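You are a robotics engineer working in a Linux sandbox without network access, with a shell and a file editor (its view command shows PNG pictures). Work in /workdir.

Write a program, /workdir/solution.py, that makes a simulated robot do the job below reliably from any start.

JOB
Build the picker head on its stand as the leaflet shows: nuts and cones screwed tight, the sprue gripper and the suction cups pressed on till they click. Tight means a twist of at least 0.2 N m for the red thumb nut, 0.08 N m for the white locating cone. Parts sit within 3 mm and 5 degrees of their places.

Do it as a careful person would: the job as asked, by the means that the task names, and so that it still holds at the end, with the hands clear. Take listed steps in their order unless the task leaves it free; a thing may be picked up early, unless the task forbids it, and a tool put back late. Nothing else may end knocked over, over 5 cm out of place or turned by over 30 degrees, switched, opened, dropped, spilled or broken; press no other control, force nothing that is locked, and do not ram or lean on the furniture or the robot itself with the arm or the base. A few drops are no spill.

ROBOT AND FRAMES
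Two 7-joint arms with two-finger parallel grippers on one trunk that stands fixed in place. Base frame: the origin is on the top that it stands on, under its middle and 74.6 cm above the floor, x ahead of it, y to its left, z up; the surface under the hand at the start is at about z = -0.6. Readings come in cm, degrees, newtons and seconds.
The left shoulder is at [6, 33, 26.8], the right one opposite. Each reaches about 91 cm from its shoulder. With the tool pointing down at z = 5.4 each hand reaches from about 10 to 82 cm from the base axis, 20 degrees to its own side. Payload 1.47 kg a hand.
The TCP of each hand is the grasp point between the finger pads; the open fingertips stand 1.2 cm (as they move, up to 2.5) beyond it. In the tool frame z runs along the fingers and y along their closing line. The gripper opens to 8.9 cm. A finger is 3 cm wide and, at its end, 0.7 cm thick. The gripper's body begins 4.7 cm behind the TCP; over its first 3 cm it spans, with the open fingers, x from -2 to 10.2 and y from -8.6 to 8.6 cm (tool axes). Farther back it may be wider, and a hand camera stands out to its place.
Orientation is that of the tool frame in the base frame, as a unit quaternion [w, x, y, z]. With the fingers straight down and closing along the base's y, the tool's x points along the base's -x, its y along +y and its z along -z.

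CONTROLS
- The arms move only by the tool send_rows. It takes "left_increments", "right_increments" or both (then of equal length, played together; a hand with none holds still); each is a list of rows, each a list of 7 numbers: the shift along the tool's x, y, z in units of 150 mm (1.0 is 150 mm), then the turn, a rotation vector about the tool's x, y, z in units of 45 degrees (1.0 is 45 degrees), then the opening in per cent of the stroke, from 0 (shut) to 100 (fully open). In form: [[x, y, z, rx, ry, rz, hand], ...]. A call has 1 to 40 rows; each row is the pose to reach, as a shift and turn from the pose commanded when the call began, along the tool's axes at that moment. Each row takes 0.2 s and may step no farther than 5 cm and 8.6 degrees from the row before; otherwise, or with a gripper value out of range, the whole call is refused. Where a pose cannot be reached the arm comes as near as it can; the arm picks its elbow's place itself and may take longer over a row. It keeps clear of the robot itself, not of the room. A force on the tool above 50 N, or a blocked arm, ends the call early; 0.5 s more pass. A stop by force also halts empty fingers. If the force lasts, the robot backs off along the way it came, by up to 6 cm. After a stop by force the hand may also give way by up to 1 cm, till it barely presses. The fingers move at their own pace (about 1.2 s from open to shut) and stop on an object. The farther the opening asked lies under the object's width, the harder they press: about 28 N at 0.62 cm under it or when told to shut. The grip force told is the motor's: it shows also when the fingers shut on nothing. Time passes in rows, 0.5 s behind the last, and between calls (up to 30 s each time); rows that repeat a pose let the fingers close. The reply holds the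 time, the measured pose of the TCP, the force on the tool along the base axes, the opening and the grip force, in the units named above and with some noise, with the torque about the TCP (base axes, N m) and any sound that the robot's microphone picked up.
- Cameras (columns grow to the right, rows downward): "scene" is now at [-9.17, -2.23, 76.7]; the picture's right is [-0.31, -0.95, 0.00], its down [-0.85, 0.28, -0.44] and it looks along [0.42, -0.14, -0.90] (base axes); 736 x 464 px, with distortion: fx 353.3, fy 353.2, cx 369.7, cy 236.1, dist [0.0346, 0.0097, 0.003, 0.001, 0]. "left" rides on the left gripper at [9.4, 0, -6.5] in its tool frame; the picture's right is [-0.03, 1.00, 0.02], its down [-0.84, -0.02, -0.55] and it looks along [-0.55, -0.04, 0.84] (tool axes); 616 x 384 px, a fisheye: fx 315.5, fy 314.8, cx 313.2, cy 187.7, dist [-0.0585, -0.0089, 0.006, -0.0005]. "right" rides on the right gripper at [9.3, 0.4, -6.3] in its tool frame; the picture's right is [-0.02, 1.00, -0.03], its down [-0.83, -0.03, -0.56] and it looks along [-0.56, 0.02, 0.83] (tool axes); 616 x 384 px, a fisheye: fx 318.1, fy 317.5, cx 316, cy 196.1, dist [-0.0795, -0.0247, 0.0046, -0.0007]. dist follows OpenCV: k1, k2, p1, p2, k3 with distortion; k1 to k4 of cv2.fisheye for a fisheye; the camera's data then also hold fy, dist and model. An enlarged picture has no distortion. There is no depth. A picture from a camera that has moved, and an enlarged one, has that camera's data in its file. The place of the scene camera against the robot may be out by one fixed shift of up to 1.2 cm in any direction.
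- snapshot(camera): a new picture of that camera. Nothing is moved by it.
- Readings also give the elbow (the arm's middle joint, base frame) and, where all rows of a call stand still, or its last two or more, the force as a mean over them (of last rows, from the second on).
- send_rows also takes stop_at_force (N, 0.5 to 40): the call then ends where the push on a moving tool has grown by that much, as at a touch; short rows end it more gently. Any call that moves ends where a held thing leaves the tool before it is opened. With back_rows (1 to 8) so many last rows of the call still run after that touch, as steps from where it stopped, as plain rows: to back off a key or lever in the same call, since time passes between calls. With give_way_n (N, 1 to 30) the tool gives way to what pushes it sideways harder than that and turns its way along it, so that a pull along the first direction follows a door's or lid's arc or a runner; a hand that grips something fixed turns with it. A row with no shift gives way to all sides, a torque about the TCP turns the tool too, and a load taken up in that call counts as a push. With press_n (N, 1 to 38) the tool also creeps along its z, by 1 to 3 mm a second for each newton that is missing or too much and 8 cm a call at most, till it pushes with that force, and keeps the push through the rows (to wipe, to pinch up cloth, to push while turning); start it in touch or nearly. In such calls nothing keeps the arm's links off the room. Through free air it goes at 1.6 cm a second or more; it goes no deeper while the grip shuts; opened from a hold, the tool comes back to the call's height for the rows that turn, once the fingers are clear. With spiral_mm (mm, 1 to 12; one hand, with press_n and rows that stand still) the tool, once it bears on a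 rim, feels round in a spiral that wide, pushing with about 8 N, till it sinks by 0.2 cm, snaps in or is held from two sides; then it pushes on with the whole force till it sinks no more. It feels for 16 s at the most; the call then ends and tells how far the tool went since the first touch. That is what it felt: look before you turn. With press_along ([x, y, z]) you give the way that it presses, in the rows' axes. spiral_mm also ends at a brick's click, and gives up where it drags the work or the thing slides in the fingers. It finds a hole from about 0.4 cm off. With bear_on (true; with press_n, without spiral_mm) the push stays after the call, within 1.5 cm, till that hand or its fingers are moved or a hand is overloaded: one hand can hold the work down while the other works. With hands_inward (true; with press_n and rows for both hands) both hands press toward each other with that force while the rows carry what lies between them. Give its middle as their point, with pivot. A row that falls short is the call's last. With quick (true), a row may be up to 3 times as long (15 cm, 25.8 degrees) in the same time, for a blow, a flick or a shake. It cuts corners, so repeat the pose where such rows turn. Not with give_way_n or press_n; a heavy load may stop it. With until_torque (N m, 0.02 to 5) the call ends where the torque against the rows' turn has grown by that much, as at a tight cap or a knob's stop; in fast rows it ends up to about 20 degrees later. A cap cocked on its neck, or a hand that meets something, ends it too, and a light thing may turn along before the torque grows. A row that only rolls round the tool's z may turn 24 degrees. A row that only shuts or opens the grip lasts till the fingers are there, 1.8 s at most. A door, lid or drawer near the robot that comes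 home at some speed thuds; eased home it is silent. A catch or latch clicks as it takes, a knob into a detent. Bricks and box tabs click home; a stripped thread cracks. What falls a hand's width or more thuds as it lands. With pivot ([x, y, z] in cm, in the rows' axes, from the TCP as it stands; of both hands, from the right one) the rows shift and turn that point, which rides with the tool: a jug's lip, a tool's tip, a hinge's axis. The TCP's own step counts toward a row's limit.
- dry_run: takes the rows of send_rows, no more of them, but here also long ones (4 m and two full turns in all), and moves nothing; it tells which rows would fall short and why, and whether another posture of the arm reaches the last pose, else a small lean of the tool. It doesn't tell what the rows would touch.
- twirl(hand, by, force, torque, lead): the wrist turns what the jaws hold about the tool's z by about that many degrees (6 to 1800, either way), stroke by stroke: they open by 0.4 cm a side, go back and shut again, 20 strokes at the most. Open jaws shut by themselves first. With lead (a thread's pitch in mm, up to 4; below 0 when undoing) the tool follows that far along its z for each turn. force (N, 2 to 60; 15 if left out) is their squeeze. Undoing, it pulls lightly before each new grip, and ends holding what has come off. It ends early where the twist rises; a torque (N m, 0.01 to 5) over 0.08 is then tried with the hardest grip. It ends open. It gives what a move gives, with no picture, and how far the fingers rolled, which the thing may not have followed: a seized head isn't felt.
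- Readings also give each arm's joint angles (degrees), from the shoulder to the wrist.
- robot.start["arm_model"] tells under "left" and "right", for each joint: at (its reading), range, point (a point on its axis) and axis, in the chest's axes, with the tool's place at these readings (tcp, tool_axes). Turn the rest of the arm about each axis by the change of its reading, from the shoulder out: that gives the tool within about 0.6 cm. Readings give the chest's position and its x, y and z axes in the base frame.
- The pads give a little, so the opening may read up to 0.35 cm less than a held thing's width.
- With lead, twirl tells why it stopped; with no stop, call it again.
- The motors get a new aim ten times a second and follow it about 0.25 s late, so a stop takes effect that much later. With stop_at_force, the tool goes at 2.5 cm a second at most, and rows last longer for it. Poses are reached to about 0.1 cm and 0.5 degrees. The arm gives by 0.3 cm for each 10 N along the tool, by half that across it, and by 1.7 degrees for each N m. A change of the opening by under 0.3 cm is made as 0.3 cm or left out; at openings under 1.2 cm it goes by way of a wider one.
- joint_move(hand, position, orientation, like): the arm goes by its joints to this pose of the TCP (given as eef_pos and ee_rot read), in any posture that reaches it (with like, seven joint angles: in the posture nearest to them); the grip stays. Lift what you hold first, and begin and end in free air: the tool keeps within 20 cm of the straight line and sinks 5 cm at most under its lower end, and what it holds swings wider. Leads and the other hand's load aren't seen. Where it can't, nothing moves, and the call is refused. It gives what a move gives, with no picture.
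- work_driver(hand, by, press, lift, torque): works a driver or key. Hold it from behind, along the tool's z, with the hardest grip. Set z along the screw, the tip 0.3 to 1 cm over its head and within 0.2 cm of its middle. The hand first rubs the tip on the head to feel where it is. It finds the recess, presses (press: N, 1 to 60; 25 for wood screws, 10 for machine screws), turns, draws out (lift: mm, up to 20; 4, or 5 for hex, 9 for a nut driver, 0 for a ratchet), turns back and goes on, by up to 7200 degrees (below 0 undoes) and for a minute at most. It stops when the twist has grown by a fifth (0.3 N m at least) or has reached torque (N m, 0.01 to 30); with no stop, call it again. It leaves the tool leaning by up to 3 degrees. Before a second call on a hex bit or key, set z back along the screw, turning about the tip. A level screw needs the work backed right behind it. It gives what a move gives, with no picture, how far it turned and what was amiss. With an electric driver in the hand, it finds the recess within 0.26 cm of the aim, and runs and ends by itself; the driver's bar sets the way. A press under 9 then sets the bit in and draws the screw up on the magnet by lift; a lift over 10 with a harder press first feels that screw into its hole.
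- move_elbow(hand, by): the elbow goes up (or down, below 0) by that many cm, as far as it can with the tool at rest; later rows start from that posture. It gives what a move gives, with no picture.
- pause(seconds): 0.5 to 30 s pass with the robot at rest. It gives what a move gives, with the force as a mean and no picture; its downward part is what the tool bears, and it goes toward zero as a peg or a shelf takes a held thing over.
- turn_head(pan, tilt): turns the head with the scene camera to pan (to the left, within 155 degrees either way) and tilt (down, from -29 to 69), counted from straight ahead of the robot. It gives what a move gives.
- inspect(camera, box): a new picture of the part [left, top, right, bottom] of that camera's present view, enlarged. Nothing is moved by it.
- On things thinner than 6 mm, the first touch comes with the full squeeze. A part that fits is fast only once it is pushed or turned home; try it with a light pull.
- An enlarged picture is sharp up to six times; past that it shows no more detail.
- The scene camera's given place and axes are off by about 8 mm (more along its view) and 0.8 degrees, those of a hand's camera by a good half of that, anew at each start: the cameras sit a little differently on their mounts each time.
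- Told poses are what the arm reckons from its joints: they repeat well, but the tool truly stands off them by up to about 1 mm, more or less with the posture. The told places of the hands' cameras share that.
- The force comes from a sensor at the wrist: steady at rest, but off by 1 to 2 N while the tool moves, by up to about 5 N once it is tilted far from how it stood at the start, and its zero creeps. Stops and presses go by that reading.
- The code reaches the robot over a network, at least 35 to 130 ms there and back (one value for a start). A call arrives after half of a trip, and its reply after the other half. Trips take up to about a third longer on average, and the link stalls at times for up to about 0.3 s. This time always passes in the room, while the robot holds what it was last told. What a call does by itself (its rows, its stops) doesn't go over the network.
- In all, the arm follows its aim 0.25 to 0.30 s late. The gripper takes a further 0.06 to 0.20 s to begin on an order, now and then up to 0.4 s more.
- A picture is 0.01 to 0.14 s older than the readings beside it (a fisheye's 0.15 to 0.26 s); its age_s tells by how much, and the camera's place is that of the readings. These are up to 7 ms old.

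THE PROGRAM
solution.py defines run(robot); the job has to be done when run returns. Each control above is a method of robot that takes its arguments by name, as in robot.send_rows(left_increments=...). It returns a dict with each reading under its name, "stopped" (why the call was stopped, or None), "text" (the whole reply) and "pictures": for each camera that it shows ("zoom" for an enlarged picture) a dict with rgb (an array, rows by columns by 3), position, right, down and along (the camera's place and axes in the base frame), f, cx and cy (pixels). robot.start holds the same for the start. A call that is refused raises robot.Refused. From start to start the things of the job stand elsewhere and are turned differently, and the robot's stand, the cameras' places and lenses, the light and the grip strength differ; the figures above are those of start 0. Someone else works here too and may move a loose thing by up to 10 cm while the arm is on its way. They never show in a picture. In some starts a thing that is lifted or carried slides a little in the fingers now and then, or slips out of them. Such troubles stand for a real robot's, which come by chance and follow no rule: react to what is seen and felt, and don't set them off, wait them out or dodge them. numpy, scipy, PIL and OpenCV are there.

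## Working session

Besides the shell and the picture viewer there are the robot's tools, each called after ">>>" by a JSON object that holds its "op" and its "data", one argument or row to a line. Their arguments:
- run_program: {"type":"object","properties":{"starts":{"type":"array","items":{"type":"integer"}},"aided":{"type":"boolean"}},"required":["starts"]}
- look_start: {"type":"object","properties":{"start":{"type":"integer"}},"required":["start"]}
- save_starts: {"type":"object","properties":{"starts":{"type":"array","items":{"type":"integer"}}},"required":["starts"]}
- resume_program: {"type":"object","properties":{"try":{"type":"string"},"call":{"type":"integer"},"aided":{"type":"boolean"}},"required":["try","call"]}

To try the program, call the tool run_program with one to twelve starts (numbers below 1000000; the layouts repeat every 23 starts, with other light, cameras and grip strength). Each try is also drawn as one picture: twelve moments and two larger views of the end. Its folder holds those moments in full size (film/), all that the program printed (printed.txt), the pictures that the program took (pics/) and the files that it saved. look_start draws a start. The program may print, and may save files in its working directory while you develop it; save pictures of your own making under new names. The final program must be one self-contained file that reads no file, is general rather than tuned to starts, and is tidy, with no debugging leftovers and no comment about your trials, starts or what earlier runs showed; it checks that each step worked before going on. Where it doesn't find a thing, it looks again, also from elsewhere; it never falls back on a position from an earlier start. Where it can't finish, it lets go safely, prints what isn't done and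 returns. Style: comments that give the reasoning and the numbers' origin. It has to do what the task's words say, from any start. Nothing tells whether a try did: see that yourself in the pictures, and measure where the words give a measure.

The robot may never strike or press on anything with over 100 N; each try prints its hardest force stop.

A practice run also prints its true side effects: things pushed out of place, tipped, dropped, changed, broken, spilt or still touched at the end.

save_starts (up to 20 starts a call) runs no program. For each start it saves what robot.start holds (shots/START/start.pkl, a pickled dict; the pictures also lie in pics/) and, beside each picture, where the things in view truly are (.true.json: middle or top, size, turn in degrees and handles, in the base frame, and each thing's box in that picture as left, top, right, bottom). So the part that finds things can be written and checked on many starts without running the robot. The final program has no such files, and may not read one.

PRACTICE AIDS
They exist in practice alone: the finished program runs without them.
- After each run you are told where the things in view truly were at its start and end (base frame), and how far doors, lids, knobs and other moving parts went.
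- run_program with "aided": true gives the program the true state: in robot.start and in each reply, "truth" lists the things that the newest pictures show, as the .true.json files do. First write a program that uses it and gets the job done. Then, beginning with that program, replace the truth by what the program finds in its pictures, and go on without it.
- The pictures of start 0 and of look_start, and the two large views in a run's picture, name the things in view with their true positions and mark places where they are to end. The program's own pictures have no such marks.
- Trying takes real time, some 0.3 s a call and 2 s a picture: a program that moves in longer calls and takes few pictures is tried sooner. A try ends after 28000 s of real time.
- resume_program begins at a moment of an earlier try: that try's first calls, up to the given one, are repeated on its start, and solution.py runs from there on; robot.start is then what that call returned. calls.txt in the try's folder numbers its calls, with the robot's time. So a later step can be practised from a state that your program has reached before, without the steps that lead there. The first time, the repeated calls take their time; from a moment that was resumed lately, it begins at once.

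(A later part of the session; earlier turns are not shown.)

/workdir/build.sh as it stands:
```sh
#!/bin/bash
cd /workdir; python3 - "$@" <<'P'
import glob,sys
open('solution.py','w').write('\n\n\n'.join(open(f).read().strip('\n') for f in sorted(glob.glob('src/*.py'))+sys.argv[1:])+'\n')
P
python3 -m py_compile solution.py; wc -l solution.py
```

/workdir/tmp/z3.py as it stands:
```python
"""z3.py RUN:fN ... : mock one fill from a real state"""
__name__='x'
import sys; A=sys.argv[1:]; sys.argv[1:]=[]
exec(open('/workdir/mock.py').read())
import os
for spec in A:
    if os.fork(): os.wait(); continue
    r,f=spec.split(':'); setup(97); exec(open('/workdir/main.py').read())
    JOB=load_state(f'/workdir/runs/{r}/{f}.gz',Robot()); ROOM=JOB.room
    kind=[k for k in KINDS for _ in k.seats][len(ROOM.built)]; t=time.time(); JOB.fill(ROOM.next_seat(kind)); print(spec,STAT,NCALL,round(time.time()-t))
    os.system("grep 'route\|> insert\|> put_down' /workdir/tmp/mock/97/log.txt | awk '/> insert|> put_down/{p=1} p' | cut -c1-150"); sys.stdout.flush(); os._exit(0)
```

```bash
cd /workdir && ls tmp/src_v032 && (timeout 560 python3 tmp/z3.py 030_start37:f8 030_start37:f9 030_start39:f12 > tmp/z3a.txt 2>&1 & timeout 560 python3 tmp/z3.py 030_start40:f9 030_start42:f12 030_start43:f9 > tmp/z3b.txt 2>&1; wait); cut -c1-220 tmp/z3a.txt | head -60; cut -c1-220 tmp/z3b.txt | head -60
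```

```text
a_geometry.py
b_shapes.py
c_vision.py
d_arm.py
e_finding.py
f_room.py
g_planner.py
h_job.py
/workdir/tmp/z3.py:11: SyntaxWarning: invalid escape sequence '\|'
  os.system("grep 'route\|> insert\|> put_down' /workdir/tmp/mock/97/log.txt | awk '/> insert|> put_down/{p=1} p' | cut -c1-150"); sys.stdout.flush(); os._exit(0)
030_start37:f8 {'maps': 0, 'puts': 0, 'top': 19, 'inset': 22} [35] 13
> insert L cup@[22.04 -31.89 8.70]/0
  < route L = None
  < route L = ([52 12 0 121 -0 48 -128])
  < route L = ([76 -28 0 157 -0 51 -90] [76 45 0 59 -0 76 136])
  < route R = None
  < route L = ([72 -4 0 140 0 44 -108])
  < route L = ([66 25 0 93 0 62 -54])
  < route R = ([-120 -14 -0 103 -0 91 0])
 < route L = ()
030_start37:f9 {'maps': 0, 'puts': 0, 'top': 17, 'inset': 24} [32] 15
> insert L cup@[24.74 -21.24 8.03]/0
  < route L = ([54 21 0 86 -1 97 144] [71 22 0 97 0 61 131])
  < route R = None
  < route L = ([71 22 0 97 0 61 131])
  < route R = None
  < route L = None
  < route L = ([72 -19 0 154 -0 45 117])
  < route L = ([71 22 0 97 0 61 131])
  < route R = ([-120 -20 -0 105 -0 95 -0] [-120 -14 -0 103 -0 91 0])
 < route L = ([71 22 0 96 0 62 131])
 < route L = ()
030_start39:f12 {'maps': 0, 'puts': 0, 'top': 18, 'inset': 21} [51] 18
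/workdir/tmp/z3.py:11: SyntaxWarning: invalid escape sequence '\|'
  os.system("grep 'route\|> insert\|> put_down' /workdir/tmp/mock/97/log.txt | awk '/> insert|> put_down/{p=1} p' | cut -c1-150"); sys.stdout.flush(); os._exit(0)
grep: /workdir/tmp/mock/97/log.txt: binary file matches
030_start40:f9 {'maps': 0, 'puts': 0, 'top': 18, 'inset': 18} [33] 16
grep: /workdir/tmp/mock/97/log.txt: binary file matches
030_start42:f12 {'maps': 0, 'puts': 0, 'top': 18, 'inset': 23} [42] 12
> insert L stem@[32.94 -26.26 5.84]/0
  < route L = ([31 9 0 51 -2 85 -30] [66 39 0 69 0 71 -69])
  < route R = None
  < route L = ([27 -31 0 135 -1 29 64] [66 39 0 69 0 71 -69])
  < route R = None
  < route L = ([78 45 0 50 0 85 78] [66 39 0 69 0 71 -69])
  < route R = None
  < route L = None
  < route L = None
  < route L = None
  < route L = ([69 -30 -0 148 -18 50 40] [66 -20 0 154 -0 45 66])
  < route L = ([66 39 0 69 0 71 -69])
  < route R = ([-45 -14 -0 103 0 91 0])
 < route L = ()
 < route L = ()
030_start43:f9 {'maps': 0, 'puts': 0, 'top': 23, 'inset': 25} [40] 27
```

```bash
cd /workdir && ./build.sh harness.py main.py res.py
```

```text
2796 solution.py
```

>>> {"op": "resume_program", "data": {
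  "try": "030_start36",
  "call": 595
}}

```text
start 36: the program ran to its end; ended at 1486 s after 153 calls; force stops 0; side effects: none; picture: runs/033_start36/film.png
truly, at the start (base frame, cm): aluminium rail middle [13.7, 1.3, 0.5], turned -94.0 degrees; aluminium rail middle [28.3, 2.1, 0.5], turned 147.0 degrees; brass cup stem middle [43.1, -15.7, 1.9], turned 12.0 degrees; brass cup stem middle [32.0, -29.3, 1.9], turned -101.0 degrees; brass cup stem middle [27.1, -46.5, 1.9], turned -35.0 degrees; brass cup stem middle [43.5, -42.3, 1.9], turned 153.0 degrees; red thumb nut middle [34.6, -26.0, 0.3], turned -156.0 degrees; white locating cone middle [24.3, -28.1, 0.5], turned 127.0 degrees; red thumb nut middle [21.0, -8.6, 0.3], turned -72.0 degrees; white locating cone middle [32.8, -5.7, 0.5], turned 145.0 degrees; blue suction cup middle [38.5, 13.3, 0.8], turned 135.0 degrees; blue suction cup middle [12.2, -21.3, 0.8], turned 158.0 degrees; blue suction cup middle [29.4, -34.8, 0.8], turned -27.0 degrees; blue suction cup middle [43.9, -10.9, 0.8], turned -84.0 degrees; sprue gripper middle [42.1, -4.5, 0.5], turned 92.0 degrees; stem rack middle [37.8, -46.8, 1.0], turned -48.0 degrees
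truly, at the end (base frame, cm): aluminium rail middle [23.3, -16.4, 5.1], turned 86.0 degrees; aluminium rail middle [33.3, -17.0, 5.1], turned 87.0 degrees; brass cup stem middle [43.1, -15.7, 1.9], turned 12.0 degrees; brass cup stem middle [32.0, -29.3, 1.9], turned -101.0 degrees; brass cup stem middle [27.1, -46.5, 1.9], turned -35.0 degrees; brass cup stem middle [43.5, -42.3, 1.9], turned 153.0 degrees; red thumb nut middle [42.4, 6.0, 0.3], turned 113.0 degrees; white locating cone middle [27.5, 16.8, 2.9], turned 89.0 degrees; red thumb nut middle [21.0, -8.6, 0.3], turned -72.0 degrees; white locating cone middle [32.8, -5.7, 0.5], turned 145.0 degrees; blue suction cup middle [38.5, 13.3, 0.8], turned 135.0 degrees; blue suction cup middle [12.2, -21.3, 0.8], turned 158.0 degrees; blue suction cup middle [29.4, -34.8, 0.8], turned -27.0 degrees; blue suction cup middle [43.9, -10.9, 0.8], turned -84.0 degrees; sprue gripper middle [42.1, -4.5, 0.5], turned 92.0 degrees
Trying again: the rail is not where it was.
Trying again: the rail needs another grip.
built
```

```bash
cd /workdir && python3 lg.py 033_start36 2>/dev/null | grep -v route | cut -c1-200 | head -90
```

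```text
## 033_start36
11 ! locate TROUBLE the rail is not where it was
48 ! pick TROUBLE the rail needs another grip
fills [0] spirals 1 end 153
```

```bash
cd /workdir && grep -a -v 'route\|go_to_any\|approach' runs/033_start36/log.txt | grep -a '^ *[<>!~]\|MAP\|===\|[0-9] *[<>!~]' | cut -c1-190 | head -70
```

```text
=== FILL 1 rail@[23.37 -16.44 5.18]/0 call 0
< direct rail@[23.37 -16.44 5.18]/0 (rail@[22.58 3.33 0.72]/90) = None
> make_ready (rail@[22.58 3.33 0.72]/90)
 > move_aside rail@[22.58 3.33 0.72]/90
   < direct rail@[23.37 -16.44 5.18]/0 (rail@[14.06 -4.00 0.61]/0) False = None
   < direct rail@[23.37 -16.44 5.18]/0 (rail@[21.06 11.35 0.61]/0) False = (rail@[21.06 11.35 0.61]/0 L[21.06 11.35 2.62]y-180p0o3.7c1.3 G(-180,0,0.0))
   < direct rail@[23.37 -16.44 5.18]/0 (rail@[21.06 11.35 0.61]/0) False = (rail@[21.06 11.35 0.61]/0 L[21.06 9.13 2.62]y-90p0o3.7c1.2 G(-90,0,2.22))
  < moving rail@[22.58 3.33 0.72]/90 = (R[22.58 3.33 3.58]y180p0o3.5c7.8 G(-180,0,0.0))
  > pick rail@[22.58 3.33 0.72]/90 R[22.58 3.33 3.58]y180p0o3.5c7.8 G(-180,0,0.0)
   > locate R rail@[22.58 3.33 0.72]/90
    ~ fit_resting rail@[21.66 4.34 0.72]/90 moved [-0.02 0.01 0.00] [0.00 0.00 -0.03] share 0.06
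   ! locate TROUBLE the rail is not where it was
> recover the rail is not where it was
> update_map 
 > survey 
 < survey  = 8views
 MAP (rail@[6.55 -5.57 0.62]/0 gripper@[42.20 -4.40 0.61]/90 cone@[32.86 -5.63 0.62]/90 cone@[27.59 16.75 3.00]/0 stem@[31.92 -29.22 2.01]/0 stem@[27.15 -46.47 2.01]/0 stem@[43.19 -15.65 2.0
< direct rail@[23.37 -16.44 5.18]/0 (rail@[6.55 -5.57 0.62]/0) = None
> make_ready (rail@[6.55 -5.57 0.62]/0)
 > move_aside rail@[6.55 -5.57 0.62]/0
   < direct rail@[23.37 -16.44 5.18]/0 (rail@[22.61 5.30 0.61]/0) False = (rail@[22.61 5.30 0.61]/0 L[22.61 5.30 2.62]y-180p0o3.7c2.4 G(180,0,0.0))
   < direct rail@[23.37 -16.44 5.18]/0 (rail@[22.61 5.30 0.61]/0) False = (rail@[22.61 5.30 0.61]/0 L[23.72 7.22 2.62]y60p0o3.7c0.8 G(60,0,2.22))
   < direct rail@[23.37 -16.44 5.18]/0 (rail@[20.23 -0.47 0.61]/0) False = (rail@[20.23 -0.47 0.61]/0 L[20.23 -0.47 2.62]y-180p0o3.7c0.1 G(180,0,0.0))
   < direct rail@[23.37 -16.44 5.18]/0 (rail@[20.23 -0.47 0.61]/0) False = (rail@[20.23 -0.47 0.61]/0 L[20.23 -0.47 2.62]y30p0o3.7c0.2 G(30,0,0.0))
   < direct rail@[23.37 -16.44 5.18]/0 (rail@[20.23 -0.47 0.61]/0) False = (rail@[20.23 -0.47 0.61]/0 L[20.23 -0.47 2.62]y-120p0o3.7c0.1 G(-120,0,0.0))
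  < moving rail@[6.55 -5.57 0.62]/0 = (L[10.53 -1.14 2.57]y48p52o3.7c5.1 G(48,52,5.18))
  > pick rail@[6.55 -5.57 0.62]/0 L[10.53 -1.14 2.57]y48p52o3.7c5.1 G(48,52,5.18)
   > locate L rail@[6.55 -5.57 0.62]/0
    ~ fit_resting rail@[6.58 -5.43 0.62]/0 moved [-0.06 0.05 -0.00] [0.00 -0.00 0.04] share 0.33
    ~ fit_resting rail@[6.67 -5.48 0.72]/90 moved [0.03 0.01 -0.00] [0.00 -0.00 0.01] share 1.00
    ~ fit_resting rail@[6.58 -5.43 0.62]/0 moved [-0.07 0.05 -0.00] [0.00 -0.00 -0.08] share 0.33
    ~ fit_resting rail@[6.67 -5.48 0.72]/90 moved [0.00 0.00 -0.00] [0.00 -0.00 0.00] share 1.00
   < locate  = rail@[6.67 -5.48 0.72]/90
  ! pick TROUBLE the rail needs another grip
> recover the rail needs another grip
< direct rail@[23.37 -16.44 5.18]/0 (rail@[6.67 -5.48 0.72]/90) = None
> make_ready (rail@[6.67 -5.48 0.72]/90)
 > move_aside rail@[6.67 -5.48 0.72]/90
  < moving rail@[6.67 -5.48 0.72]/90 = (R[2.66 -9.93 2.57]y-132p52o3.5c5.1 G(-132,52,5.18))
  > pick rail@[6.67 -5.48 0.72]/90 R[2.66 -9.93 2.57]y-132p52o3.5c5.1 G(-132,52,5.18)
   > locate R rail@[6.67 -5.48 0.72]/90
    ~ fit_resting rail@[6.72 -5.44 0.62]/0 moved [0.10 0.04 0.00] [0.00 -0.00 0.05] share 0.30
    ~ fit_resting rail@[6.52 -5.52 0.72]/90 moved [0.01 0.02 0.00] [0.00 -0.00 -0.01] share 1.00
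    ~ fit_resting rail@[6.52 -5.52 0.72]/90 moved [-0.05 -0.04 0.00] [0.00 -0.00 -0.02] share 1.00
    ~ fit_resting rail@[6.52 -5.52 0.72]/90 moved [0.00 0.00 0.00] [0.00 -0.00 0.00] share 1.00
   < locate  = rail@[6.52 -5.52 0.72]/90
  > put_down R
   > measure_load R
    ~ fit_held rail@[22.52 3.31 7.68]/90 moved [-0.01 -0.01 0.01] [0.01 0.20 0.04] share 0.93
 < move_aside  = True
< direct rail@[23.37 -16.44 5.18]/0 (rail@[22.48 3.29 0.72]/90) = None
> make_ready (rail@[22.48 3.29 0.72]/90)
 > move_aside rail@[22.48 3.29 0.72]/90
   < direct rail@[23.37 -16.44 5.18]/0 (rail@[21.06 11.35 0.61]/0) False = (rail@[21.06 11.35 0.61]/0 L[21.06 11.35 2.62]y-180p0o3.7c1.3 G(-180,0,0.0))
   < direct rail@[23.37 -16.44 5.18]/0 (rail@[21.06 11.35 0.61]/0) False = (rail@[21.06 11.35 0.61]/0 L[21.06 9.13 2.62]y-90p0o3.7c1.2 G(-90,0,2.22))
  < moving rail@[22.48 3.29 0.72]/90 = (R[22.48 3.29 3.58]y0p0o3.5c9.8 G(0,0,0.0))
  > pick rail@[22.48 3.29 0.72]/90 R[22.48 3.29 3.58]y0p0o3.5c9.8 G(0,0,0.0)
   > locate R rail@[22.48 3.29 0.72]/90
    ~ fit_resting rail@[22.40 3.44 0.61]/0 moved [-0.02 0.06 0.00] [-0.00 0.00 0.23] share 0.32
    ~ fit_resting rail@[22.41 3.35 0.72]/90 moved [-0.02 0.01 0.00] [0.00 -0.00 0.27] share 1.00
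    ~ fit_resting rail@[22.41 3.35 0.72]/90 moved [0.03 -0.03 0.00] [0.00 -0.00 0.18] share 1.00
    ~ fit_resting rail@[22.41 3.35 0.72]/90 moved [-0.00 0.00 0.00] [0.00 -0.00 0.00] share 1.00
   < locate  = rail@[22.41 3.35 0.72]/90
  > put_down R
   < direct rail@[23.37 -16.44 5.18]/0 (rail@[22.47 3.33 0.61]/0) False = (rail@[22.47 3.33 0.61]/0 L[22.47 3.33 2.62]y-180p0o3.7c2.2 G(-180,0,0.0))
   < direct rail@[23.37 -16.44 5.18]/0 (rail@[22.47 3.33 0.61]/0) False = (rail@[22.47 3.33 0.61]/0 L[22.47 3.33 2.62]y-150p0o3.7c2.2 G(-150,0,0.0))
   < direct rail@[23.37 -16.44 5.18]/0 (rail@[22.47 3.33 0.61]/0) False = (rail@[22.47 3.33 0.61]/0 L[22.47 3.33 2.62]y-120p0o3.7c2.2 G(-120,0,0.0))
   < direct rail@[23.37 -16.44 5.18]/0 (rail@[22.47 3.33 0.61]/0) False = (rail@[22.47 3.33 0.61]/0 L[22.47 3.33 2.62]y90p0o3.7c2.2 G(90,0,0.0))
   < direct rail@[23.37 -16.44 5.18]/0 (rail@[22.47 3.33 0.61]/0) False = (rail@[22.47 3.33 0.61]/0 L[22.47 3.33 2.62]y120p0o3.7c2.2 G(120,0,0.0))
   < direct rail@[23.37 -16.44 5.18]/0 (rail@[22.47 3.33 0.61]/0) False = (rail@[22.47 3.33 0.61]/0 L[22.47 3.33 2.62]y-180p0o3.7c2.2 G(180,0,0.0))
```

```bash
cd /workdir && grep -a -v 'route\|go_to_any\|approach\|< direct' runs/033_start36/log.txt | grep -a '^ *[<>!~]\|MAP\|===\|[0-9] *[<>!~]' | cut -c1-170 | tail -n +48 | head -50
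```

```text
    ~ fit_resting rail@[22.41 3.35 0.72]/90 moved [-0.00 0.00 0.00] [0.00 -0.00 0.00] share 1.00
   < locate  = rail@[22.41 3.35 0.72]/90
  > put_down R
   > measure_load R
    ~ fit_held rail@[27.98 2.11 5.60]/40 moved [0.00 0.00 0.01] [-0.14 -0.21 0.01] share 0.96
 < move_aside  = True
> pick rail@[30.67 6.73 0.61]/0 L[30.67 6.73 2.62]y150p0o3.7c0.1 G(-210,0,0.0)
 > locate L rail@[30.67 6.73 0.61]/0
  ~ fit_resting rail@[30.32 5.89 0.61]/0 moved [-0.05 0.01 -0.00] [-0.00 -0.00 0.19] share 0.92
  ~ fit_resting rail@[29.51 6.44 0.72]/90 moved [0.04 -0.01 0.00] [-0.00 0.00 0.24] share 0.78
  ~ fit_resting rail@[30.32 5.89 0.61]/0 moved [0.05 -0.04 -0.00] [-0.00 -0.00 0.16] share 0.92
  ~ fit_resting rail@[30.32 5.89 0.61]/0 moved [-0.00 0.00 -0.00] [-0.00 -0.00 0.00] share 0.93
 < locate  = rail@[30.32 5.89 0.61]/0
> insert L rail@[23.37 -16.44 5.18]/0
 > measure_load L
  ~ fit_held rail@[23.34 -16.41 11.90]/0 moved [-0.01 0.00 0.01] [0.01 -0.02 0.26] share 1.00
 ~ <genexpr> body@[28.36 -16.72 4.14]y86.7k1.037 moved [0.03 0.00 0.00] [0.00 0.00 0.00] share 0.85
 ~ <genexpr> body@[28.36 -16.72 4.14]y86.7k1.037 moved [0.03 0.00 0.00] [0.00 0.00 0.00] share 0.85
> inspect_seat L rail@[23.37 -16.44 5.18]/0
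 ~ <genexpr> body@[28.37 -16.69 4.13]y86.8k1.037 moved [0.03 0.03 -0.00] [-0.00 -0.00 0.02] share 0.82
 ~ <genexpr> body@[28.37 -16.69 4.13]y86.8k1.037 moved [0.03 0.03 -0.00] [-0.00 -0.00 0.02] share 0.82
 ~ inspect_seat rail@[23.37 -16.45 5.18]/0 moved [0.01 0.00 0.01] [-0.01 0.01 -0.03] share 0.93
< inspect_seat  = (rail@[23.37 -16.45 5.18]/0 0.01)
```

```bash
cd /workdir && ./build.sh && awk 'length>100{print FILENAME": "FNR}' solution.py; python3 -m pyflakes solution.py 2>&1 | head; (timeout 540 python3 mock.py 1000 1002 > tmp/m1.txt 2>&1 & timeout 540 python3 mock.py 1001 1003 > tmp/m2.txt 2>&1; wait); cut -c1-200 tmp/m1.txt | tail -12; cut -c1-200 tmp/m2.txt | tail -12
```

```text
2668 solution.py
python3.13: No module named pyflakes
1000 built 15 170s 665 {'maps': 0, 'puts': 6, 'top': 32, 'inset': 14} 
1002 built 15 138s 667 {'maps': 0, 'puts': 7, 'top': 25, 'inset': 19} 
1001 built 15 208s 590 {'maps': 1, 'puts': 4, 'top': 25, 'inset': 17} {'no part that is needed can be taken.': 1, 'the sprue gripper needs another grip.': 1}
1003 built 15 125s 573 {'maps': 0, 'puts': 3, 'top': 24, 'inset': 18} 
```

```bash
cd /workdir && ./build.sh && tail -14 solution.py && grep -n 'open(\|pickle\|truth\|harness' solution.py | head; python3 - <<'P'
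import ast,re
src=open('/workdir/solution.py').read()
t=ast.parse(src)
names=set()
for n in ast.walk(t):
    if isinstance(n,(ast.FunctionDef,ast.ClassDef)): names.add(n.name)
    if isinstance(n,(ast.Import,ast.ImportFrom)):
        for a in n.names: names.add((a.asname or a.name).split('.')[0])
for n in t.body:
    if isinstance(n,ast.Assign):
        for x in ast.walk(n.targets[0]):
            if isinstance(x,ast.Name): names.add(x.id)
print('unused:',[n for n in sorted(names) if len(re.findall(r'\b'+n+r'\b',src))<2])
P
rm -rf tmp/src_v034; cp -r src tmp/src_v034
```

```text
2668 solution.py
                self.recover(trouble)
        return False


def run(robot):
    job = Job(robot)
    try:
        job.build()
        print("The picker head is built.")
    except Exception as trouble:         # whatever the cause, the hands must still let go
        names = [kind.name for kind in KINDS for _ in kind.seats][len(job.room.built):]
        print(f"Giving up: {trouble}. Not mounted: {', '.join(names)}.")
    if job.room.stand:                   # without it, the hands have not gone down at all
        job.persist(job.withdraw)
unused: ['__matmul__']
```

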